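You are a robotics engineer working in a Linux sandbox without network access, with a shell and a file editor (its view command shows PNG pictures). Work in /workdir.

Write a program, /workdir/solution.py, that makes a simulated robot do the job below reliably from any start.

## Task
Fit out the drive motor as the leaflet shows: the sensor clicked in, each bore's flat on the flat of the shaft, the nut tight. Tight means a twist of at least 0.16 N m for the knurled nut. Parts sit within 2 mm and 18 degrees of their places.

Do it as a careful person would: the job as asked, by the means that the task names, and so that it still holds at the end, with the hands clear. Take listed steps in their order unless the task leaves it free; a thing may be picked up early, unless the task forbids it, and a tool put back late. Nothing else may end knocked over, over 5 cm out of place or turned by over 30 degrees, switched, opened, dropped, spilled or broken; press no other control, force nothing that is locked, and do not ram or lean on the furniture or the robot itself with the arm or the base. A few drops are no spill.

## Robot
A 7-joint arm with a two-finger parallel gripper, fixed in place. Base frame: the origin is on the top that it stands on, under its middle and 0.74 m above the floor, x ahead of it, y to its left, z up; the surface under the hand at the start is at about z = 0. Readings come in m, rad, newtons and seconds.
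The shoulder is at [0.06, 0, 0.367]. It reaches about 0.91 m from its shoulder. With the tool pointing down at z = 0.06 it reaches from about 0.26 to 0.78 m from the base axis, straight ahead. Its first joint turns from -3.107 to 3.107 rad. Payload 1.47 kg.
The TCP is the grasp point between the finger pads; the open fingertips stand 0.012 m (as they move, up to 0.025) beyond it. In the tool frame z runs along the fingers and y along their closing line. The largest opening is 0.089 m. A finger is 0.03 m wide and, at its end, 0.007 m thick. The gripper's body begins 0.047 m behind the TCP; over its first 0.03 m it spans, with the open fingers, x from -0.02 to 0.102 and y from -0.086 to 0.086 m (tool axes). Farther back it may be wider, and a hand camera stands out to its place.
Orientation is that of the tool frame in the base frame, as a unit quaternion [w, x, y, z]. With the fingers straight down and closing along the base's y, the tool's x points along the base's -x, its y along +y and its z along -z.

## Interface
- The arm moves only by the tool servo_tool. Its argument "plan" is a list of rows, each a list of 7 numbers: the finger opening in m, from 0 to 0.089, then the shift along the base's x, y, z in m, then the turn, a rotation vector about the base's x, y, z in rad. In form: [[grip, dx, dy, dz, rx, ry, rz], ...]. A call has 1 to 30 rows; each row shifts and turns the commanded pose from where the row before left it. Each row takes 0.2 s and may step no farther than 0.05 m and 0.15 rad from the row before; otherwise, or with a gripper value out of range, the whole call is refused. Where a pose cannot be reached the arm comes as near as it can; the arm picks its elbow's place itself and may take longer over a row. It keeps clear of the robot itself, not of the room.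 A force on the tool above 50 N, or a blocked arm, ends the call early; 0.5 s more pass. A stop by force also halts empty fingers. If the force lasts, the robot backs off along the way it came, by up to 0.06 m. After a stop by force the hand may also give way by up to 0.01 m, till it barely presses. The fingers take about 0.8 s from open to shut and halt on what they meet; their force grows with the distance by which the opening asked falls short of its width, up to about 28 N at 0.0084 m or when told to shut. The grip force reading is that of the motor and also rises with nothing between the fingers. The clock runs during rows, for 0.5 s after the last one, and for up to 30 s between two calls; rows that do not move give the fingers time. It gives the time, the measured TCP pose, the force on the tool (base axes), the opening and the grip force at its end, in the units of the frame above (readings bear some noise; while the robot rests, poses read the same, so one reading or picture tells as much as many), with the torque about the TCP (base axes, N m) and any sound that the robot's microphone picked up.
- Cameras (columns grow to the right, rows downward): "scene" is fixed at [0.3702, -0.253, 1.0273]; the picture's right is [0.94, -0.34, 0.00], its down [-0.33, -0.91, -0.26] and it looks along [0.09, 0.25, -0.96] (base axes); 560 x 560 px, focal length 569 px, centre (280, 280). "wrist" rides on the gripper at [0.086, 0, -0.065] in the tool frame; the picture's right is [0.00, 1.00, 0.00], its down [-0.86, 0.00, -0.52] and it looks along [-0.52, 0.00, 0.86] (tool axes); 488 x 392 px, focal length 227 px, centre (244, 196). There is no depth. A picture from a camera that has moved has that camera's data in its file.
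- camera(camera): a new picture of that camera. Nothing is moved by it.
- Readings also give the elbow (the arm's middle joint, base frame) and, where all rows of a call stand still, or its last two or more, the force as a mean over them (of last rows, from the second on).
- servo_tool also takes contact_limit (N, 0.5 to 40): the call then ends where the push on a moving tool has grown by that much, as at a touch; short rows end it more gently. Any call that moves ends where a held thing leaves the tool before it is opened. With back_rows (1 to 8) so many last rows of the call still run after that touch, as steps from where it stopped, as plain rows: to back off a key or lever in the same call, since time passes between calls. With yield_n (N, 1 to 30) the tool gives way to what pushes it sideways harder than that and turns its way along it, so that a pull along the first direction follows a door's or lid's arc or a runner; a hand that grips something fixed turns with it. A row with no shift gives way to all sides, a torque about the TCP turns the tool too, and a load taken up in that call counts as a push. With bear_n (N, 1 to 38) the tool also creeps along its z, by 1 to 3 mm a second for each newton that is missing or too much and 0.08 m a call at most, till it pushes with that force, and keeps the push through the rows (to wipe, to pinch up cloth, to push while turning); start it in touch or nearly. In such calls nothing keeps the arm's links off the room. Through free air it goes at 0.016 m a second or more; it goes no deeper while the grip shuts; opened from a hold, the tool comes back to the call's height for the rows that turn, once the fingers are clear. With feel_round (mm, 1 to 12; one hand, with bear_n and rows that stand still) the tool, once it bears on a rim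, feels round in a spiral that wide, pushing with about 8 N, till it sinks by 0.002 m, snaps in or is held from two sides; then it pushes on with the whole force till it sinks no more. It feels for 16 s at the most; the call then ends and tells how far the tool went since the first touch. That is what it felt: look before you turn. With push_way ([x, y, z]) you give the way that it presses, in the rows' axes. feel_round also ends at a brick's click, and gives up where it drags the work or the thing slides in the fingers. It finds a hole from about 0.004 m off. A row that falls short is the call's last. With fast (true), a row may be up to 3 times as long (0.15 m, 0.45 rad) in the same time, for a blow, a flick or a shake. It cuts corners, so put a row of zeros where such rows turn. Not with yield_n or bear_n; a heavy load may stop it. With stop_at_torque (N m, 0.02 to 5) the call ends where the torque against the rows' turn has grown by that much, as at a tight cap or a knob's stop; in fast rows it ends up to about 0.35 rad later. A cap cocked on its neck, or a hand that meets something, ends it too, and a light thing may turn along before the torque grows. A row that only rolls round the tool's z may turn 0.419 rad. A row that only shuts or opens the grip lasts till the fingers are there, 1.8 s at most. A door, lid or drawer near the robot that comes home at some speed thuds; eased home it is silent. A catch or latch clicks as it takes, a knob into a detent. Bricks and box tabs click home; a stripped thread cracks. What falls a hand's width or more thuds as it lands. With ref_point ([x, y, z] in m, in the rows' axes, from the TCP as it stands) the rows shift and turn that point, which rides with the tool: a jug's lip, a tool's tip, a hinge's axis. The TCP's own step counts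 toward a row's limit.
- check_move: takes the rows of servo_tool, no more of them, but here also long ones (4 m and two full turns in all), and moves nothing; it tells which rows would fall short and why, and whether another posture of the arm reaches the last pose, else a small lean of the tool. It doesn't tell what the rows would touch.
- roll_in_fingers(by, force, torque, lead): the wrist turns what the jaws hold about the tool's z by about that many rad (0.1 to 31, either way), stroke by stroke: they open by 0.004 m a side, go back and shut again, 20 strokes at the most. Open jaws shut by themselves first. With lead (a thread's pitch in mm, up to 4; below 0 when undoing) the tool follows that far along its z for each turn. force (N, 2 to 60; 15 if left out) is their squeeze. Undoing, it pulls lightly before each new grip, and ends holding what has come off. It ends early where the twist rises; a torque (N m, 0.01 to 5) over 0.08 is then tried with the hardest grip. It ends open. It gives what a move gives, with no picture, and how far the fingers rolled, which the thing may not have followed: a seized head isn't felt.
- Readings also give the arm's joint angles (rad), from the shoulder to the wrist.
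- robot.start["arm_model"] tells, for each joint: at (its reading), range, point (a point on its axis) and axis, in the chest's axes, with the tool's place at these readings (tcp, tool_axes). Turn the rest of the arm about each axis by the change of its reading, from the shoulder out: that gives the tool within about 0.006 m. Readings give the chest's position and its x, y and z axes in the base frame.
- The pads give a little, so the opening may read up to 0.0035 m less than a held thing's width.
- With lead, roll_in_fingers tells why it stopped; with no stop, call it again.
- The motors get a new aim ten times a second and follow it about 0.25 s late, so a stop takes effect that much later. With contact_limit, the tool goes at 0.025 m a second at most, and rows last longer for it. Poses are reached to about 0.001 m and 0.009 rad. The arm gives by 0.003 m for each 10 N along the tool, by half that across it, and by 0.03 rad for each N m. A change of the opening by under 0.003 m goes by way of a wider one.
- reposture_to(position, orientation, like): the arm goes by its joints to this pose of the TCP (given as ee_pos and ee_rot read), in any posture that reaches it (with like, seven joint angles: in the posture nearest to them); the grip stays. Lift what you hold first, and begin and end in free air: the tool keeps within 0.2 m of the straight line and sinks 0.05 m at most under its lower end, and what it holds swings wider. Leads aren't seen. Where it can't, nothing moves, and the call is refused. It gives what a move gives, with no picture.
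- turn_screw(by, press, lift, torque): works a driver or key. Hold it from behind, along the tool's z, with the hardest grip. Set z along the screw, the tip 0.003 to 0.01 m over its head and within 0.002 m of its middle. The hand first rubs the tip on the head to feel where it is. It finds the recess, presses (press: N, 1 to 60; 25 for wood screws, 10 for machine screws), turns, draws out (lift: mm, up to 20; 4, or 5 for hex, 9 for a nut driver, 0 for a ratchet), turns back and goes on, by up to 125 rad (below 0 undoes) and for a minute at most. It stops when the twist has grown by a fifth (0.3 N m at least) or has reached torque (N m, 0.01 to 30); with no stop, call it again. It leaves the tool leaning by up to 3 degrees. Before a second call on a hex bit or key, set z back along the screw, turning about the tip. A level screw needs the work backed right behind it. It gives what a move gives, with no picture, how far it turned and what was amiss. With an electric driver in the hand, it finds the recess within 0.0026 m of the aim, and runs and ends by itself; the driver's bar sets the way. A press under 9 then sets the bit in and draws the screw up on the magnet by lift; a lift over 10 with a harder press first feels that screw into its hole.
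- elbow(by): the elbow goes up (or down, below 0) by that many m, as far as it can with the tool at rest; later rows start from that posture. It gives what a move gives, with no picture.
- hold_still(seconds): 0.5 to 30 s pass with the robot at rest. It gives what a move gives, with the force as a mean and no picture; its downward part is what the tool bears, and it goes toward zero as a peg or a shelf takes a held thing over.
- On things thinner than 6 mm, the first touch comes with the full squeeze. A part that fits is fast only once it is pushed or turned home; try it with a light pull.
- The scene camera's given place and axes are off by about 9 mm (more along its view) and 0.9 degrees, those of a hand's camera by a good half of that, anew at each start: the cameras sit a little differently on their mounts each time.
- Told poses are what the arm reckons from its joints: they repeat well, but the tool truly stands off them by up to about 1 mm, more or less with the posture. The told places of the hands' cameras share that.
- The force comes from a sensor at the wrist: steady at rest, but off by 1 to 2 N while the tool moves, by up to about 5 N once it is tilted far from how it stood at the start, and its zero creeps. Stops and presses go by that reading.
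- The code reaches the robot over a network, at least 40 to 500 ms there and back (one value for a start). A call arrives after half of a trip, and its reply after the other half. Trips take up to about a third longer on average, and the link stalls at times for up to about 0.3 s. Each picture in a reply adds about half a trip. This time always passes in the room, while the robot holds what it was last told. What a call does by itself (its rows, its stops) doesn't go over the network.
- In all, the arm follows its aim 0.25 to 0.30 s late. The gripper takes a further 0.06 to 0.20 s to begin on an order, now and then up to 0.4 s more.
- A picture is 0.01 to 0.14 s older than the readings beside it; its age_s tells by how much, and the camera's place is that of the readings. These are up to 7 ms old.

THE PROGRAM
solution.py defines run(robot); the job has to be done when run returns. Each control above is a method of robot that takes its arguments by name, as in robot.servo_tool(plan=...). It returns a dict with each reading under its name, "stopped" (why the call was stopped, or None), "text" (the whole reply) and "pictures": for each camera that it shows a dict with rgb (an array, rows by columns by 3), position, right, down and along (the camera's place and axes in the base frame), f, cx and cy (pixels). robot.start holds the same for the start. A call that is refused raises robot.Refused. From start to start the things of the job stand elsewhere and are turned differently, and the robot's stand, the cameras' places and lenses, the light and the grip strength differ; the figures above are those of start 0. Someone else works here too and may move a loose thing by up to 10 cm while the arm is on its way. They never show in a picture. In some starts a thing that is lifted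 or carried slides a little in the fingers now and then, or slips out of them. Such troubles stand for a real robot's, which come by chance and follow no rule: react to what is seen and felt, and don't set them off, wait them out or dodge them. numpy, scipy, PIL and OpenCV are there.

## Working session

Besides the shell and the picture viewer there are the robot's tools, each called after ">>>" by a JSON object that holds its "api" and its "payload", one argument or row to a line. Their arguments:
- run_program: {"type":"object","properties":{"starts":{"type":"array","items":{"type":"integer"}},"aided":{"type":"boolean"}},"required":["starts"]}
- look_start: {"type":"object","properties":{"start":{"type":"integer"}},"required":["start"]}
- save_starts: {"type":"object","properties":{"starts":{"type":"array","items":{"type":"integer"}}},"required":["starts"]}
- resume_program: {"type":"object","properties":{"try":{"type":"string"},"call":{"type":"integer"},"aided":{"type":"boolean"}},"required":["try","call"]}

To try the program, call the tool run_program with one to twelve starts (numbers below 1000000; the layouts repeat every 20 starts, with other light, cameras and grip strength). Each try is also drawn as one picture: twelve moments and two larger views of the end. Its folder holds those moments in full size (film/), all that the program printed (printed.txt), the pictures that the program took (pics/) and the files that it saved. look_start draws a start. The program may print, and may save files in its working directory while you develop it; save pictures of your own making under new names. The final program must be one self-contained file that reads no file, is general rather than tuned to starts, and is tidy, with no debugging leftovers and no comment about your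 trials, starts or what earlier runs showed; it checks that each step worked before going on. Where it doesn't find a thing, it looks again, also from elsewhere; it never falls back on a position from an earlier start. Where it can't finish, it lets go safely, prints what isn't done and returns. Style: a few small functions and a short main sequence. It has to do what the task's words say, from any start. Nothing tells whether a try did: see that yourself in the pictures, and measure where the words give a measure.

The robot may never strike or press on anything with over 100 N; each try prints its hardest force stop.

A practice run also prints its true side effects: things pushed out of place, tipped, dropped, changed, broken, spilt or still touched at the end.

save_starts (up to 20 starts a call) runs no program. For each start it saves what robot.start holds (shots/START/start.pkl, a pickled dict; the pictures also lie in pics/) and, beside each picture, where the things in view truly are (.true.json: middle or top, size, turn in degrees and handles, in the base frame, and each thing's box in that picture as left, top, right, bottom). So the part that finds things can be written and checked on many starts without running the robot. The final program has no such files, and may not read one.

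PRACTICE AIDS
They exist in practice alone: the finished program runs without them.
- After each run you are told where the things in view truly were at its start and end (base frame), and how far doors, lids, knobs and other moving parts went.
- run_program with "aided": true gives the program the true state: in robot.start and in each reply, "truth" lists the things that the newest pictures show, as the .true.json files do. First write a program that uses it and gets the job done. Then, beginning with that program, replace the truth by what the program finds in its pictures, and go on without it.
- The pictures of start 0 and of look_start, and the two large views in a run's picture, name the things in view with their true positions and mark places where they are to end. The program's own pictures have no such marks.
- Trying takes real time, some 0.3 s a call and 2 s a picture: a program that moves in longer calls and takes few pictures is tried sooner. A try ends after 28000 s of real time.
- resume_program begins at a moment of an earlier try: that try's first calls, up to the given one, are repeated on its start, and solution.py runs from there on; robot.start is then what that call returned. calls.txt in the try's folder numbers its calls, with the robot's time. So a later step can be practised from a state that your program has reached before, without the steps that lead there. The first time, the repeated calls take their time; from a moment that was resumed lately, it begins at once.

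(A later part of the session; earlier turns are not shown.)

```bash
cd /workdir && ls dev runs && cat dev/build.sh && cat dev/p1_vision.py dev/p3_parts.py
```

```text
dev:
base.py
build.sh
dbg.py
geo.py
lib.py
mont.py
p1_vision.py
p2_hand.py
p3_parts.py
p4_room.py
p5_job.py
show.sh
tri.py

runs:
002_start15
003_start15
004_start15
005_start15
006_start15
007_start15
008_start15
009_start15
011_start0
011_start1
011_start2
011_start3
012_start24
012_start25
012_start26
012_start27
012_start28
012_start29
012_start30
012_start31
012_start32
012_start33
012_start34
013_start35
013_start36
013_start37
013_start38
013_start39
014_start0
014_start1
cd /workdir; cat dev/p1_vision.py dev/p3_parts.py dev/p2_hand.py dev/p4_room.py dev/p5_job.py dev/dbg.py > solution.py; python3 -m pyflakes solution.py 2>/dev/null; python3 -c "import ast;ast.parse(open('solution.py').read())"; wc -l solution.py
from collections import namedtuple
from functools import cached_property

import cv2
import numpy as np
from scipy.ndimage import maximum_filter
from scipy.optimize import least_squares
from scipy.spatial.transform import Rotation

UP = np.array([0.0, 0.0, 1.0])
SHOULDER = np.array([0.06, 0.0, 0.367])
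PLATE_HALF, PLATE_Z = 0.070, 0.007
FACE_R, FACE_Z = 0.041, 0.085
SOCKET_X, SOCKET_HALF, SOCKET_Z = 0.031, (0.0082, 0.0102), 0.094
STUD_R, SHAFT_Z, STUD_Z = 0.0039, 0.172, 0.194
CELL = 0.002
MOUNT_SPREAD = np.array([0.008] * 3 + [0.004] * 3)


def rot(vector):
    return Rotation.from_rotvec(vector).as_matrix()


def wrap(angle):
    return (angle + np.pi) % (2 * np.pi) - np.pi


def heading(angle):
    return np.stack([np.cos(angle), np.sin(angle), 0 * angle], -1)


def grid(centre, half, step, z=0.0):
    ticks = np.arange(-round(half / step), round(half / step) + 1) * step
    x, y = np.meshgrid(centre[0] + ticks, centre[1] + ticks, indexing="ij")
    return np.stack([x, y, np.full_like(x, z)], -1)


class View:
    """A picture and its camera; mount corrects the told camera pose (turn, shift)."""

    def __init__(self, picture, mount=np.zeros(6)):
        self.picture = picture
        self.rgb = np.asarray(picture["rgb"], np.float32)
        self.logs = np.log(self.rgb + 12)
        self.set_mount(mount)

    def set_mount(self, mount):
        told = np.array([self.picture[k] for k in ("right", "down", "along")], float).T
        self.axes = told @ rot(mount[:3])
        self.eye = np.asarray(self.picture["position"], float) + told @ mount[3:]

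    @cached_property
    def tone(self):
        """Each pixel's tones relative to the table near it, and as a fourth number whether it is table."""
        tone = tones(cv2.GaussianBlur(self.rgb, (0, 0), 0.7), table_colour(self)).astype(np.float32)
        weight = bare_table(tone, 0.06)
        table = cv2.GaussianBlur(tone * weight[..., None], (0, 0), 15)
        tone -= table / (cv2.GaussianBlur(weight, (0, 0), 15)[..., None] + 0.01)
        return np.dstack([tone, bare_table(tone, 0.085)])

    def bare(self, points):
        return self.read(self.project(points), self.tone)[..., 3] > 0.5

    def project(self, points):
        local = (points - self.eye) @ self.axes
        scale = self.picture["f"] / np.maximum(local[..., 2:], 1e-3)
        return local[..., :2] * scale + [self.picture["cx"] - 0.5, self.picture["cy"] - 0.5]

    def read(self, pixels, image=None):
        """Colours at the pixels; NaN outside the picture."""
        shape = pixels.shape[:-1]
        where = np.clip(pixels, -9, 9999).reshape(-1, shape[-1], 2).astype(np.float32)
        found = cv2.remap(self.rgb if image is None else image, where, None, cv2.INTER_CUBIC,
                          borderMode=cv2.BORDER_CONSTANT, borderValue=(np.nan,) * 4)
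        return found.reshape(*shape, -1)

    def colours(self, points):
        return self.read(self.project(points))

    def trace(self, outline):
        """Pixels of an outline and the unit normals to it."""
        pixels = self.project(outline)
        run = pixels[..., 1, :] - pixels[..., 0, :]
        run /= np.linalg.norm(run, axis=-1, keepdims=True) + 1e-12
        return pixels[..., 0, :], run[..., ::-1] * [1, -1]

    def contrast(self, outline):
        """How clearly the picture shows an edge at each point of an outline (0 to 1)."""
        pixels, normals = self.trace(outline)
        step = self.read(pixels + normals, self.logs) - self.read(pixels - normals, self.logs)
        return np.nan_to_num(np.tanh(np.linalg.norm(step, axis=-1) / 0.35))

    def edges(self, outline, reach):
        """The strongest edge within reach of each outline point: pixel, normal, whether there is one."""
        pixels, normals = self.trace(outline)
        ticks = np.arange(-reach - 1, reach + 1.1, 0.25)
        profile = self.read(pixels[:, None] + normals[:, None] * ticks[:, None])
        slope = np.nan_to_num(np.linalg.norm(profile[:, 6:] - profile[:, :-6], axis=-1))
        peak = slope.argmax(1)
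        inner, rows = np.clip(peak, 1, slope.shape[1] - 2), np.arange(len(peak))
        left, top, right = (slope[rows, inner + k] for k in (-1, 0, 1))
        offset = ticks[inner + 3] + 0.125 * (left - right) / np.minimum(left + right - 2 * top, -1e-3)
        found = (peak == inner) & (top > 4 + 0.08 * np.nan_to_num(profile).mean((1, 2)))
        return pixels + normals * offset[:, None], normals, found


def ring(radius, z, count=40):
    """An outline is an array of points, each paired with a close neighbour along the edge."""
    angles = np.linspace(0, 2 * np.pi, count, endpoint=False)[:, None] + [0, 1e-3]
    return radius * heading(angles) + UP * z


def line(start, end, count=8):
    shares = np.linspace(0.15, 0.85, count)[:, None, None] + np.array([[0], [1e-3]])
    return np.asarray(start) * (1 - shares) + np.asarray(end) * shares


def box_outline(centre_x, half, low, high, eye):
    """The silhouette of an upright box."""
    corners = np.array([[1, -1, 0], [1, 1, 0], [-1, 1, 0], [-1, -1, 0]]) * [*half, 0] + [centre_x, 0, 0]
    faces = [np.cross(corners[i] - corners[i - 1], UP) @ (eye - corners[i]) > 0 for i in range(4)]
    lines = []
    for i, corner in enumerate(corners):
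        level = UP * (low if faces[i] else high)
        lines.append(line(corners[i - 1] + level, corner + level))
        if faces[i] != faces[(i + 1) % 4]:
            lines.append(line(corner + UP * low, corner + UP * high))
    return np.vstack(lines)


def placed(outline, pose):
    """pose: x, y, z, yaw and, if given, tilts about the base's x and y."""
    tilt = rot([*pose[4:6], 0]) if len(pose) > 4 else np.eye(3)
    return outline @ (tilt @ rot(UP * pose[3])).T + pose[:3]


def seen_from(view, pose):
    """The camera's place in a thing's own frame."""
    return (view.eye - pose[:3]) @ rot(UP * pose[3])


def snap(views, outlines, pose, spread, reaches, mount=None):
    """Fit a pose (and with mount, the camera's mount too) so that outlines lie on the pictures' edges.

    spread is the doubt in each number. Returns them fitted, and the share of points on an edge.
    """
    prior = values = np.r_[pose, [] if mount is None else mount]
    size = len(pose)

    def misses(values):
        if mount is not None:
            for view in views:
                view.set_mount(values[size:])
        return np.concatenate([((view.project(placed(outline[:, 0], values[:size])) - pixels) * normals).sum(1)[found]
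                               for view, outline, (pixels, normals, found) in zip(views, outlines, edges)])

    def cost(steps):
        return np.r_[np.arcsinh(misses(prior + steps * spread) / 0.3), steps]

    for reach in reaches:
        edges = [view.edges(placed(outline, values[:size]), reach) for view, outline in zip(views, outlines)]
        values = prior + spread * least_squares(cost, (values - prior) / spread, loss="soft_l1", f_scale=2).x
        good = (abs(misses(values)) < 0.7).sum()
    return values, good / sum(map(len, outlines))


def table_colour(view):
    """The colour of the tan top, which serves as white balance."""
    seen = cv2.blur(view.rgb, (5, 5))[::4, ::4].reshape(-1, 3) + 1
    red, green, blue = seen.T
    warm = (red > 1.15 * blue) & (green > 1.1 * blue) & (green > 60)
    paleness = blue / (red + green)
    return np.median(seen[warm & (paleness <= np.median(paleness[warm]))] if warm.any() else seen, 0)


def tones(colours, table):
    """Log brightness, blueness and redness, all relative to the table."""
    r, g, b = np.moveaxis(np.log((np.maximum(colours, 0) + 4) / (table + 4)), -1, 0)
    return np.stack([(r + g + b) / 3, b - (r + g) / 2, r - g], -1)


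def bare_table(tone, most_blue):
    """1 on large patches of the table's tone, else 0."""
    light, blue, red = np.moveaxis(tone, -1, 0)
    alike = (light > -0.9) & (blue > -0.28) & (blue < most_blue) & (abs(red) < 0.14)
    _, labels, stats, _ = cv2.connectedComponentsWithStats(alike.astype(np.uint8), connectivity=4)
    return (alike & (stats[labels, cv2.CC_STAT_AREA] > 2000)).astype(np.float32)


def spot_motor(view):
    """Best place for a pale disc over a dark green plate, and how well it matches (0 to 1)."""
    table, step = table_colour(view), 0.004
    floor = grid([0.3, 0.0], 0.8, step, PLATE_Z)
    light, blue, red = np.moveaxis(tones(view.colours(floor), table), -1, 0)
    green = (light < -0.3) & (blue > 0.1) & (red < -0.15)
    light, blue, red = np.moveaxis(tones(view.colours(floor + UP * (FACE_Z - PLATE_Z)), table), -1, 0)
    pale = (light > -0.25) & (blue > 0.13) & (abs(red + 0.09) < 0.07)
    radius = np.linalg.norm(grid([0, 0], 0.072, step), axis=-1)

    def share(mask, ring):
        return cv2.filter2D(mask.astype(np.float32), -1, ring.astype(np.float32) / ring.sum())

    score = share(green, (radius > 0.05) & (radius < 0.068)) * share(pale, radius < 0.038)
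    best = np.unravel_index(score.argmax(), score.shape)
    return floor[best] * [1, 1, 0], float(score[best])


def motor_outline(eye):
    side = np.arctan2(eye[1], eye[0]) + np.array([1, -1]) * np.arccos(STUD_R / np.hypot(*eye[:2]))
    stud = [line(p + UP * SHAFT_Z, p + UP * STUD_Z, 14) for p in STUD_R * heading(side)]
    plate = box_outline(0, (PLATE_HALF, PLATE_HALF), 0.001, PLATE_Z, eye)
    outline = np.vstack([plate[abs(plate[:, 0, 2] - plate[:, 1, 2]) < 1e-9], ring(FACE_R, FACE_Z, 48),
                         box_outline(SOCKET_X, SOCKET_HALF, FACE_Z, SOCKET_Z, eye)])
    for radius, levels in ((FACE_R + 0.002, np.arange(0.01, FACE_Z, 0.005)), (0.008, np.arange(0.1, STUD_Z, 0.005))):
        for z in levels:
            points = outline[:, 0]
            passing = points + (eye - points) * (z - points[:, 2:]) / (eye[2] - points[:, 2:])
            outline = outline[(points[:, 2] > z) | (np.hypot(passing[:, 0], passing[:, 1]) > radius)]
    return np.vstack([outline, *stud, ring(0.003, STUD_Z, 12)])


def fit_motor(views, guess):
    """Motor pose, camera mount and quality of fit, from views taken all round the shaft."""
    centres = []
    for view in views:
        shifts = grid(guess, 0.024, 0.001).reshape(-1, 3)
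        centres.append(shifts[view.contrast(ring(FACE_R, FACE_Z) + shifts[:, None, None]).mean(1).argmax()])
    marks = [view.project(centre + UP * FACE_Z) for view, centre in zip(views, centres)]

    def misses(values):
        for view in views:
            view.set_mount(values[2:])
        seen = [view.project(np.r_[values[:2], FACE_Z]) for view in views]
        return np.r_[np.ravel(seen) - np.ravel(marks), values[2:] / MOUNT_SPREAD]

    values = least_squares(misses, np.r_[np.mean(centres, 0)[:2], np.zeros(6)], loss="soft_l1", x_scale=0.001).x

    def support(yaw):
        pose = np.r_[values[:2], 0, yaw]
        rim = box_outline(SOCKET_X, np.subtract(SOCKET_HALF, 0.001), SOCKET_Z, SOCKET_Z, np.array([SOCKET_X, 0, 1]))
        return sum(view.contrast(placed(motor_outline(seen_from(view, pose)), pose)).mean()
                   - 0.3 * np.nanmean(view.read(view.project(placed(rim[:, 0], pose)), view.logs)) for view in views)

    pose = np.r_[values[:2], 0, max(np.radians(np.arange(0, 360, 2)), key=support)]
    outlines = [motor_outline(seen_from(view, pose)) for view in views]
    spread = np.r_[0.01, 0.01, 1e-4, 0.1, MOUNT_SPREAD]
    values, quality = snap(views, outlines, pose, spread, (4, 3, 2, 1.5), values[2:])
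    return values[:4], values[4:], quality


# rim and deck: outer radius and its height; hub: gripped radius; tip: fingertips over the part's foot;
# seat: height of its foot on the motor; tone: its look against the table.
Part = namedtuple("Part", "name rim deck hub height bore keyed tip seat tone")
SENSOR, SPACER, DISC, FAN, FLYWHEEL, PULLEY, WASHER, NUT = PARTS = (
    Part("speed sensor", 0.0095, 0.023, 0.008, 0.023, 0.0, True, 0.012, 0.085, (-0.54, -0.38, 0.86)),
    Part("shaft spacer", 0.010, 0.010, 0.010, 0.010, 0.0061, False, 0.002, 0.088, (-0.05, 0.2, -0.08)),
    Part("magnet disc", 0.021, 0.004, 0.012, 0.013, 0.0061, True, 0.0055, 0.098, (-0.54, 0.89, -0.41)),
    Part("cooling fan", 0.038, 0.002, 0.012, 0.020, 0.0061, True, 0.013, 0.111, (0.23, 0.2, -0.07)),
    Part("iron flywheel", 0.044, 0.014, 0.015, 0.024, 0.0061, True, 0.0155, 0.131, (0.1, 0.26, -0.1)),
    Part("belt pulley", 0.0145, 0.020, 0.0145, 0.020, 0.0061, True, 0.004, 0.155, (-0.1, -0.61, 0.11)),
    Part("thrust washer", 0.013, 0.004, 0.013, 0.004, 0.0042, False, -0.002, 0.175, (-1.2, 0.23, -0.11)),
    Part("knurled nut", 0.015, 0.014, 0.015, 0.014, 0.004, False, 0.002, 0.179, (0.28, 0.23, -0.1)))
FLAT_Y, WASHER_STAND = -0.0046, 0.012
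Thing = namedtuple("Thing", "place radius likeness")


def spot_things(view):
    """Small things that stand on bare table, each with its likeness (0 to 1) to every part."""
    floor = grid(view.eye, 0.56, CELL, 0.01)
    tone, bare = view.read(view.project(floor), view.tone)[..., :3], view.bare(floor)
    depth = CELL * cv2.distanceTransform((~bare).astype(np.uint8), cv2.DIST_L2, cv2.DIST_MASK_PRECISE)
    smooth, things = cv2.GaussianBlur(depth, (0, 0), 1.5), []
    for i, j in np.argwhere((smooth == maximum_filter(smooth, 7)) & (depth > 0.004) & (depth < 0.06)):
        near = np.s_[max(i - 40, 0):i + 41, max(j - 40, 0):j + 41]
        away = np.linalg.norm(floor[near] - floor[i, j], axis=-1)
        radius = depth[near][away < 1.5 * CELL].max()
        free = bare[near][(away > radius + 0.004) & (away < radius + 0.012)].mean()
        colour = np.median(tone[near][away < 0.9 * radius], 0)
        misfits = [np.r_[(colour - part.tone) / [0.35, 0.1, 0.1] / (1 + abs(np.array(part.tone))),
                         (radius - part.rim - 0.0005) / 0.0025, (1 - free) / 0.25] for part in PARTS]
        likeness = np.exp(-0.5 * (np.array(misfits) ** 2).sum(1))
        if likeness.max() > 0.01 and np.isfinite(tone[near][away < radius + 0.004]).all():
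            things.append(Thing(floor[i, j] * [1, 1, 0], radius, dict(zip(PARTS, likeness))))
    return things


def part_outline(part, eye):
    if part is SENSOR:
        return box_outline(0, (0.006, 0.008), 0, part.height, eye)
    bore = ring(part.bore, part.height, 32)
    if part.keyed:
        bore[..., 1] = np.maximum(bore[..., 1], FLAT_Y)
    rim = [ring(part.rim, part.deck, 32)] if part.rim > part.hub else []
    return np.vstack([ring(part.hub, part.height, 32), bore, *rim])


def flat_yaw(view, part, pose):
    """The yaw at which the paint mark and the bore's flat show best, and by how much it leads."""
    yaws = np.radians(np.arange(360))

    def logs(xs, ys):
        spots = np.array([[x, y, part.height] for x in xs for y in ys])
        points = np.array([placed(spots, np.r_[pose[:3], yaw, pose[4:]]) for yaw in yaws])
        return view.read(view.project(points), view.logs).mean(1)

    along = (-0.007, -0.008, -0.009, -0.010)
    mark, left, right = (logs(xs, along) for xs in ((-0.0006, 0, 0.0006), (-0.003,), (0.003,)))
    ridge = np.sqrt(np.maximum(((mark - left) * (mark - right)).sum(1), 0))
    flat = logs((-0.002, -0.001, 0.001, 0.002), (-0.0051,)).mean(1)
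    score = np.nan_to_num(ridge + 0.5 * flat)
    best = score.argmax()
    return yaws[best], score[best] - score[abs(wrap(yaws - yaws[best])) > 0.7].max()


def fit_part(view, part, guess, reach, spread):
    """A part's pose (foot, yaw, tilts) within reach of a guess, and the quality of the fit (0 to 1)."""
    shifts = grid([0, 0], reach, 0.0007).reshape(-1, 3)
    poses = [np.r_[guess[:3], guess[3] + turn, guess[4:]] for turn in np.arange(-1.5, 1.6, 0.1)]
    poses = poses if part is SENSOR and spread[3] > 0.1 else [guess]
    scores = [view.contrast(placed(part_outline(part, seen_from(view, pose)), pose) + shifts[:, None, None]).mean(1)
              for pose in poses]
    turn, shift = np.unravel_index(np.argmax(scores), np.shape(scores))
    pose = poses[turn] + np.r_[shifts[shift], 0, 0, 0]
    for reaches in ((2,), (1.5, 1.5)):
        pose, quality = snap([view], [part_outline(part, seen_from(view, pose))], pose, spread, reaches)
        if part.keyed and part.bore:
            pose[3], lead = flat_yaw(view, part, pose)
    return pose, quality
```

```bash
cd /workdir && cat dev/p2_hand.py dev/p4_room.py
```

```text
OPEN = 0.089
TIP = 0.025
TRAVEL_Z = 0.27
MAX_ROLL = 2.8


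def bearing(point):
    return np.arctan2(point[1] - SHOULDER[1], point[0] - SHOULDER[0])


def tool_axes(yaw, lean=0.0):
    """Fingers down with the camera on the side of yaw; lean tips the fingers toward that side."""
    return rot(UP * yaw) @ rot([0, -lean, 0]) @ np.diag([1.0, -1.0, -1.0])


class Hand:
    """Moves the tool by absolute poses and keeps the last reply."""

    def __init__(self, robot):
        self.robot, self.reply, self.opening, self.mount = robot, robot.start, OPEN, np.zeros(6)
        self.take_measured()

    @property
    def position(self):
        return np.array(self.reply["ee_pos"])

    def take_measured(self):
        self.aim = self.position
        self.axes = Rotation.from_quat(np.roll(self.reply["ee_rot"], -1)).as_matrix()
        self.yaw = np.arctan2(self.axes[0, 1], -self.axes[1, 1]) * 1.0
        self.lean = np.arcsin(self.axes[2, 0])

    def rows(self, position, yaw, lean, step):
        """Rows to a pose; the hand turns the way that keeps the last joint in its range."""
        turn = wrap(yaw - self.yaw)
        roll = np.clip(self.reply["joint angles"][6], -3, 3) + wrap(bearing(position) - bearing(self.aim)) - turn
        turn += 2 * np.pi * np.sign(roll) * (abs(roll) > 3.3)
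        shift = position - self.aim
        count = int(np.ceil(max(np.linalg.norm(shift) / step, np.hypot(turn, lean - self.lean) / 0.13, 1)))
        stages = [self.axes] + [tool_axes(self.yaw + turn * k, self.lean + (lean - self.lean) * k)
                                for k in np.arange(1, count + 1) / count]
        return [[float(v) for v in (self.opening, *shift / count, *Rotation.from_matrix(b @ a.T).as_rotvec())]
                for a, b in zip(stages, stages[1:])]

    def go(self, position=None, yaw=None, lean=None, opening=None, step=0.04, rest=0, **options):
        """Move in a straight line, then rest for some rows. True if nothing stopped it."""
        position = self.aim if position is None else np.array(position, float)
        yaw, lean = self.yaw if yaw is None else yaw, self.lean if lean is None else lean
        self.opening = self.opening if opening is None else opening
        plan = self.rows(position, yaw, lean, step) + [[self.opening] + [0.0] * 6] * rest
        for first in range(0, len(plan), 30):
            self.reply = self.robot.servo_tool(plan=plan[first:first + 30], **options)
            if self.reply["stopped"] or "out of reach" in self.reply["text"]:
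                if "on the row's line" in self.reply["text"] and np.allclose(position[:2], self.aim[:2]):
                    self.aim = np.r_[self.aim[:2], self.position[2]]
                else:
                    self.take_measured()
                return False
        self.aim, self.yaw, self.lean, self.axes = position, yaw, lean, tool_axes(yaw, lean)
        return True

    def rise(self, z=TRAVEL_Z):
        return self.go([*self.aim[:2], max(z, self.aim[2])])

    def swing(self, position, yaw):
        """Go through free air to an upright pose with the elbow up."""
        like = [bearing(position), 0, 0, 2.0, 0, 1.1, wrap(bearing(position) - yaw)]
        try:
            self.reply = self.robot.reposture_to(
                position=[float(v) for v in position], like=[float(v) for v in like],
                orientation=np.roll(Rotation.from_matrix(tool_axes(yaw)).as_quat(), 1).tolist())
        except self.robot.Refused:
            return self.go(position, yaw, 0.0)
        self.aim, self.yaw, self.lean, self.axes = np.array(position, float), yaw, 0.0, tool_axes(yaw)
        if self.reply["stopped"]:
            self.take_measured()
        return not self.reply["stopped"]

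    def look(self, camera="wrist"):
        picture = self.robot.camera(camera=camera)["pictures"][camera]
        return View(picture, self.mount if camera == "wrist" else np.zeros(6))


def find_motor(hand):
    """Find the motor and, by looking at it from all sides, the hand camera's true mount."""
    hand.rise(0.40)
    views = [hand.look("scene"), hand.look()]
    for way in (0.0, -0.8, 0.8, -0.4, 0.4, None):
        guess, score = max(map(spot_motor, views), key=lambda spot: spot[1])
        log('spot', guess, score)
        if score > 0.25 and 0.2 < np.linalg.norm(guess[:2] - SHOULDER[:2]) < 0.65:
            hand.swing(guess + UP * 0.36, bearing(guess))
            hand.go(rest=1)
            guess, score = spot_motor(hand.look())
            log('spot2', guess, score)
            if score > 0.25:
                views = []
                for roll, z in ((2.2, 0.28), (0.75, 0.225), (-0.75, 0.28), (-2.2, 0.225)):
                    hand.go(guess + UP * z, bearing(guess) + roll, rest=2)
                    views.append(hand.look())
                motor, mount, quality = fit_motor(views, guess)
                log('motor', motor, mount, quality)
                if quality > 0.5:
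                    hand.mount = mount
                    return motor
                hand.rise(0.40)
        if way is not None:
            hand.swing(SHOULDER + 0.3 * heading(np.array(way)) + UP * 0.06, way + 2.6)
            views = [hand.look("scene"), hand.look()]


STAND_MIDDLE, STAND_HALF, STAND_Z = (0.0, 0.043, 0.0, 0.0), (0.137, 0.174), 0.102
REACH = 0.215, 0.70
SLOPE = 1.4


def disc_gap(points, place, radius, top):
    return np.maximum(np.linalg.norm(points[..., :2] - place[:2], axis=-1) - radius, points[..., 2] - top)


def box_gap(points, pose, half, top):
    local = (points - pose[:3]) @ rot(UP * pose[3])
    return np.maximum((abs(local[..., :2]) - half).max(-1), points[..., 2] - top)


def distance_to(mask, step):
    return step * cv2.distanceTransform((~mask).astype(np.uint8), cv2.DIST_L2, cv2.DIST_MASK_PRECISE)


class Room:
    """What stands round the motor: small things as discs, bulky ones such as the leaflet as slopes."""

    def __init__(self, motor):
        self.motor, self.things, self.depth = motor, [], None
        self.floor = grid(motor, 0.7, 0.005)
        self.stack = [(motor, 0.066, 0.05), (motor, FACE_R, FACE_Z), (motor, 0.006, STUD_Z)]

    def survey(self, hand):
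        """Look outward all round from above the motor."""
        hand.rise()
        hand.go(opening=OPEN)
        views = []
        for roll in np.linspace(-2.6, 2.6, 6) * (1 if hand.reply["joint angles"][6] > 0 else -1):
            yaw = bearing(self.motor) + roll
            hand.go(self.motor[:3] + UP * 0.36 - 0.1 * heading(yaw), yaw, 0.0, rest=1)
            views.append(hand.look())
        self.things = [thing for view in views for thing in spot_things(view)]
        depth = distance_to(np.any([view.bare(self.floor) for view in views], 0), 0.005)
        self.depth = np.where(depth > 0.05, depth, 0.05 - distance_to(depth > 0.05, 0.005))

    def update(self, view):
        seen = [thing for thing in spot_things(view) if np.linalg.norm(thing.place[:2] - view.eye[:2]) < 0.22]
        self.things = [old for old in self.things if not view.bare(old.place[None] + UP * 0.005)[0]]
        for thing in seen:
            self.forget(thing.place)
        self.things += seen

    def forget(self, place):
        self.things = [thing for thing in self.things if np.linalg.norm(thing.place[:2] - place[:2]) > 0.015]

    def guess(self, part):
        """Where the thing most like this part was seen, or None."""
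        alike = [thing for thing in self.things if thing.likeness[part] >= max(thing.likeness.values())]
        best = max(alike, key=lambda thing: thing.likeness[part], default=None)
        return None if best is None else best.place

    def gap(self, points, target):
        """How far each point is from everything but the thing at target."""
        cells = np.clip(np.round((points - self.floor[0, 0]) / 0.005).astype(int), 0, len(self.floor) - 1)
        depth = self.depth[cells[..., 0], cells[..., 1]]
        gaps = [np.maximum(-depth, (points[..., 2] - SLOPE * depth) / np.hypot(1, SLOPE)),
                box_gap(points, STAND_MIDDLE, STAND_HALF, STAND_Z), box_gap(points, self.motor, PLATE_HALF, 0.011)]
        gaps += [disc_gap(points, *disc) for disc in self.stack]
        gaps += [disc_gap(points, thing.place, thing.radius, 0.024) for thing in self.things
                 if np.linalg.norm(thing.place[:2] - target[:2]) > 0.018]
        return np.min(gaps, 0)

    def free_place(self, near):
        """An open spot in easy reach."""
        reach = np.linalg.norm(self.floor[..., :2] - SHOULDER[:2], axis=-1)
        room = np.minimum(self.gap(self.floor, near), 0.07) + np.minimum(self.gap(self.floor + UP * 0.07, near), 0.12)
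        score = room - 0.1 * np.linalg.norm(self.floor - near[:3], axis=-1) - (abs(reach - 0.46) > 0.17)
        return self.floor[np.unravel_index(score.argmax(), score.shape)]


def hand_points(opening):
    """Points on the hand's outside in the tool frame: fingers, links, body, the box on it and the camera."""
    half = opening / 2
    boxes = [((-0.015, 0.015), (half, half + 0.009), (0.0, TIP)), ((-0.015, 0.015), (half, half + 0.016), (-0.02, 0.005)),
             ((-0.018, 0.018), (half, half + 0.043), (-0.07, -0.02)), ((-0.038, 0.038), (0, 0.056), (-0.2, -0.07)),
             ((-0.058, -0.03), (0, 0.028), (-0.11, -0.07)), ((0.02, 0.106), (0, 0.018), (-0.1, -0.047))]
    points = np.vstack([np.stack(np.meshgrid(np.linspace(*x, 6), np.linspace(*y, 4), z), -1).reshape(-1, 3)
                        for x, y, z in boxes])
    return np.vstack([points, points * [1, -1, 1]])


Grasp = namedtuple("Grasp", "position yaw lean width direct")


def plan_grasp(room, part, pose, near_yaw):
    """The clearest way to take a part; direct tells that it can go onto the motor in that grip."""
    options = []
    for lean in (0.0, 0.1, -0.1, 0.2, -0.2, 0.3, -0.3):
        for turn in np.arange(4) * np.pi / 2 if part is SENSOR else near_yaw - pose[3] + np.arange(48) * np.pi / 24:
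            across = part is SENSOR and abs(np.sin(turn)) > 0.5
            yaw, width = pose[3] + turn, 0.012 if across else 2 * part.hub
            axes = tool_axes(yaw, lean)
            position = pose[:3] + UP * (part.tip + 0.015 * abs(lean)) - TIP * axes[:, 2]
            reach = np.linalg.norm((position - 0.27 * axes[:, 2] - SHOULDER)[:2])
            roll = abs(wrap(bearing(position) - yaw))
            if not REACH[0] < reach < REACH[1] or roll > MAX_ROLL:
                continue
            roll_there = abs(wrap(bearing(room.motor) - room.motor[3] - turn)) if part.keyed and part.bore else 0
            direct = lean == 0 and not across and roll_there < MAX_ROLL
            gap = room.gap(position + hand_points(width + 0.014) @ axes.T, pose).min()
            cost = (-min(gap, 0.015) + (gap < 0.002) + 0.03 * (not direct) + 0.02 * abs(lean)
                    + 0.002 * max(roll, roll_there, 1.5) + 0.002 * min(abs(wrap(yaw - near_yaw)), 0.5))
            options.append((cost, Grasp(position, yaw, lean, width, direct), gap))
    log('   plan', part.name, *[(round(o[0],4), o[1], round(o[2],4)) for o in sorted(options, key=lambda o: o[0])[:1]])
    return min(options, key=lambda option: option[0])[1] if options else None
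```

```bash
cd /workdir && cat dev/p5_job.py dev/dbg.py dev/lib.py dev/show.sh dev/mont.py
```

```text
ON_TABLE = np.array([0.003, 0.003, 1e-5, 1e-4, 1e-4, 1e-4])
HOVER = 0.05
LOWEST_OVER_STUD = 0.149


def travel(hand, position, yaw, lean, **options):
    """Go up, across at a height that clears the motor, and down to a pose."""
    def above(point):
        reach = np.linalg.norm(point[:2] - SHOULDER[:2])
        return np.r_[SHOULDER[:2] + (point[:2] - SHOULDER[:2]) * min(1, 0.66 / reach), max(TRAVEL_Z, point[2])]

    return (hand.go(above(hand.aim)) and hand.go(above(position), yaw, lean) and hand.go(position, **options))


def locate(hand, room, part):
    """Come to hover over a part; gives its pose and the grasp, or None."""
    place = room.guess(part)
    if place is None:
        return None
    pose, yaw = np.r_[place, bearing(place), 0, 0], bearing(place)
    pose[2] = WASHER_STAND * (part is WASHER)
    seen = False
    for _ in range(5):
        grasp = plan_grasp(room, part, pose, yaw) if seen or part is not SENSOR else plan_grasp(room, NUT, pose, yaw)
        if grasp is None:
            return None
        hover, yaw = grasp.position - HOVER * tool_axes(grasp.yaw, grasp.lean)[:, 2], grasp.yaw
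        if seen and np.linalg.norm(hover - hand.aim) < 0.012 and abs(wrap(yaw - hand.yaw)) < 0.15:
            return pose, grasp
        hand.opening = grasp.width + 0.014
        if not travel(hand, hover, yaw, grasp.lean, rest=2):
            log('   travel failed', hand.reply['text'])
            return None
        view = hand.look()
        room.update(view)
        place = room.guess(part)
        if place is None:
            log('   not seen')
            return None
        spread = ON_TABLE + [0, 0, 0, 0.2 * (part is SENSOR), 0, 0]
        pose, quality = fit_part(view, part, np.r_[place[:2], pose[2:]], 0.008, spread)
        compare(hand, part, pose, quality)
        seen = quality > 0.35
    return None


def holds(hand, width):
    return abs(hand.reply["grip_width"] - width) < 0.003


def pick(hand, room, part):
    """Grip a part where it lies; gives its pose and the grasp, or None."""
    found = locate(hand, room, part)
    if found is None:
        return None
    pose, grasp = found
    back = HOVER * tool_axes(grasp.yaw, grasp.lean)[:, 2]
    hand.go(grasp.position - 0.6 * back, grasp.yaw, grasp.lean, grasp.width + 0.014)
    if hand.go(grasp.position, step=0.005, contact_limit=5) and hand.go(opening=0.0, rest=2) and holds(hand, grasp.width):
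        say(hand, 'gripped')
        room.forget(pose)
        pose, quality = fit_part(hand.look(), part, pose, 0.003, ON_TABLE)
        compare(hand, part, pose, quality)
        return pose, grasp
    say(hand, 'no grip')
    hand.go(opening=grasp.width + 0.014, rest=2)
    hand.go(hand.aim - back)
    return None


def carry(hand, pose, goal):
    """Bring the held part from its pose to a goal (foot, yaw); gives the hand's place over the foot."""
    turn = goal[3] - pose[3]
    offset = rot(UP * turn) @ (hand.position - pose[:3])
    if hand.go(hand.aim + UP * 0.03, step=0.015) and travel(hand, goal[:3] + offset, hand.yaw + turn, hand.lean, rest=2):
        return offset
    say(hand, 'carry failed')
    return None


def set_aside(hand, room, part, pose, grasp):
    """Put the held part down where it can be taken with an upright hand."""
    place = room.free_place(pose)
    turn = wrap(bearing(place) - bearing(pose))
    log('   aside', place)
    offset = carry(hand, pose, np.r_[place + UP * 0.03, pose[3] + turn])
    if offset is not None:
        hand.go(place + offset - UP * 0.001, step=0.004, contact_limit=4)
        say(hand, 'set down')
    hand.go(opening=grasp.width + 0.014, rest=2)
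    hand.go(hand.aim + UP * HOVER, rest=1)
    room.update(hand.look())


def fit_on(hand, room, part, pose, grasp):
    motor = room.motor
    if part is SENSOR:
        goal = np.r_[placed(np.array([SOCKET_X, 0, SOCKET_Z + 0.004]), motor), motor[3] + pose[3] - hand.yaw]
    else:
        goal = np.r_[motor[:2], STUD_Z + 0.005, motor[3] if part.keyed else bearing(motor) + pose[3] - hand.yaw]
    offset = carry(hand, pose, goal)
    if offset is None or not holds(hand, grasp.width):
        return False
    say(hand, 'over')
    now, quality = fit_part(hand.look(), part, np.r_[hand.position - offset, goal[3], 0, 0], 0.006, ON_TABLE)
    compare(hand, part, now, quality)
    log('   off goal', (now[:3] - goal[:3]) * 1000, np.degrees(wrap(now[3] - goal[3])))
    hand.go(hand.aim + np.r_[goal[:2] - now[:2], 0], hand.yaw + wrap(goal[3] - now[3]), rest=1)
    low = max(part.seat + offset[2], LOWEST_OVER_STUD * (part is not SENSOR))
    hand.go([*hand.aim[:2], low - 0.002 * (low > LOWEST_OVER_STUD or part is SENSOR)], step=0.004, contact_limit=6)
    say(hand, 'down %.4f' % low)
    slack = 0.009 if part is NUT else 0.0035 if part is WASHER else 0.0015
    if hand.position[2] > low + slack and "snap" not in hand.reply["text"]:
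        hand.go(rest=2, bear_n=8, feel_round=4)
        say(hand, 'felt')
        hand.take_measured()
    hand.look()
    if part is NUT:
        for _ in range(6):
            hand.reply = hand.robot.roll_in_fingers(by=20, lead=1.25, torque=0.25)
            say(hand, 'rolled')
            if hand.reply["stopped"]:
                break
        hand.take_measured()
    hand.go(opening=grasp.width + 0.012, rest=3)
    hand.go(np.r_[hand.aim[:2], 0.235 if part is not SENSOR else 0.17], rest=1)
    view = hand.look()
    compare(hand, part, np.r_[goal[:2], part.seat, goal[3]], 0)
    room.stack.append((goal, part.rim, part.seat + part.height))
    return True


def mount_part(hand, room, part):
    for attempt in range(5):
        hand.part = part.name
        log(part.name, attempt)
        held = pick(hand, room, part)
        if held and not held[1].direct:
            set_aside(hand, room, part, *held)
        elif held and fit_on(hand, room, part, *held):
            return True
        else:
            room.survey(hand)
    return False


def run(robot):
    hand = Hand(robot)
    motor = find_motor(hand)
    room = Room(motor)
    room.survey(hand)
    for part in PARTS:
        if not mount_part(hand, room, part):
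            print("Not done:", part.name)
            break
    hand.rise(0.33)


import pickle, sys
np.set_printoptions(precision=4, suppress=True, linewidth=200)
def log(*a): print(*a)
_N=[0]
def _look(self, camera="wrist"):
    r=self.robot.camera(camera=camera); picture=r["pictures"][camera]; _N[0]+=1
    self.truth={t['name']:t for t in r.get('truth',[])}
    tag=sys._getframe(1).f_code.co_name.strip('<>')
    pickle.dump(dict(pic=picture,mount=self.mount,truth=self.truth,tag=tag,read={k:v for k,v in self.reply.items() if k not in('pictures','text','truth')},aim=self.aim,yaw=self.yaw,lean=self.lean,part=getattr(self,'part',None)),open(f'd_{_N[0]:03d}_{camera}_{tag}.pkl','wb'))
    return View(picture, self.mount if camera == "wrist" else np.zeros(6))
Hand.look=_look
def compare(hand, part, pose, quality):
    t=hand.truth.get(part.name)
    if t:
        c=np.array([*t['centre'][:2],t['foot_top_z'][0]]); R=rot(UP*hand.yaw)
        log(f'   #{_N[0]} seen-true(hand axes)',((pose[:3]-c)@R*1000).round(1),'yaw',round(float(np.degrees(wrap(pose[3]-np.radians(t['yaw'])))),1),'q',round(quality,2),'true in hand',((c-hand.position)@R*1000).round(1),round(float(np.degrees(wrap(np.radians(t['yaw'])-hand.yaw))),1),'tilt',t['tilt'])
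    else: log(f'   #{_N[0]} seen',pose,'q',round(quality,2))
def say(hand, tag):
    r=hand.reply
    extra=[l[:200] for l in r['text'].split('\n') if not l.startswith(('clock','ee_','contact_f','ft_','grip_w','finger_f','joint','elbow','chest','mean force'))]
    log(f"   {tag}: t={r['clock']} p={r['ee_pos']} F={r['contact_force']} w={r['grip_width']} q={np.round(r['joint angles'],1).tolist()}",*extra)
import sys,pickle,glob,numpy as np,cv2,re,time
sys.path.insert(0,'/workdir/dev')
from mont import *
np.set_printoptions(precision=4, suppress=True, linewidth=200)
SURVEYS=sorted(glob.glob('/workdir/runs/01[123]_start*'))
def load(f): return pickle.load(open(f,'rb'))
def motor_of(run):
    for l in open(run+'/printed.txt'):
        if l.startswith('motor ['):
            a=re.findall(r'\[([^\]]*)\]',l); return np.array(a[0].split(),float),np.array(a[1].split(),float)
def truth_of(run):
    T={}
    for f in sorted(glob.glob(run+'/d_*.pkl')): T.update(load(f)['truth'])
    return T
grep -v "^   plan" $1/printed.txt | sed -e 's/the force on the tool changed by as much as was asked/TOUCH/; s/; the commanded pose.*//; s/(hand axes)//; s/the tool went since the first touch/went/; s/it sank and bears again, or is held from two sides/SANK/' | cut -c1-${2:-210}
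import sys,pickle,numpy as np,cv2
def mont(ims,cols,out='/tmp/a.png'):
    h=max(i.shape[0] for i in ims); w=max(i.shape[1] for i in ims)
    rows=(len(ims)+cols-1)//cols
    W=np.zeros((rows*h,cols*w,3),np.uint8)
    for k,i in enumerate(ims):
        if i.ndim==2: i=np.dstack([i]*3)
        W[(k//cols)*h:(k//cols)*h+i.shape[0],(k%cols)*w:(k%cols)*w+i.shape[1]]=i
    cv2.imwrite(out,W[...,::-1])
def crop(im,u,v,r,s):
    M=np.array([[s,0,-(u-r)*s],[0,s,-(v-r)*s]],float)
    return cv2.warpAffine(np.asarray(im),M,(int(2*r*s),int(2*r*s)),flags=cv2.INTER_CUBIC)
if __name__=='__main__':
    cols=int(sys.argv[1]); s=float(sys.argv[2])
    ims=[]
    for f in sys.argv[3:]:
        im=np.asarray(pickle.load(open(f,'rb'))['pic']['rgb']) if f.endswith('pkl') else cv2.imread(f)[...,::-1]
        ims.append(cv2.resize(im,None,fx=s,fy=s,interpolation=cv2.INTER_CUBIC))
    mont(ims,cols)
```

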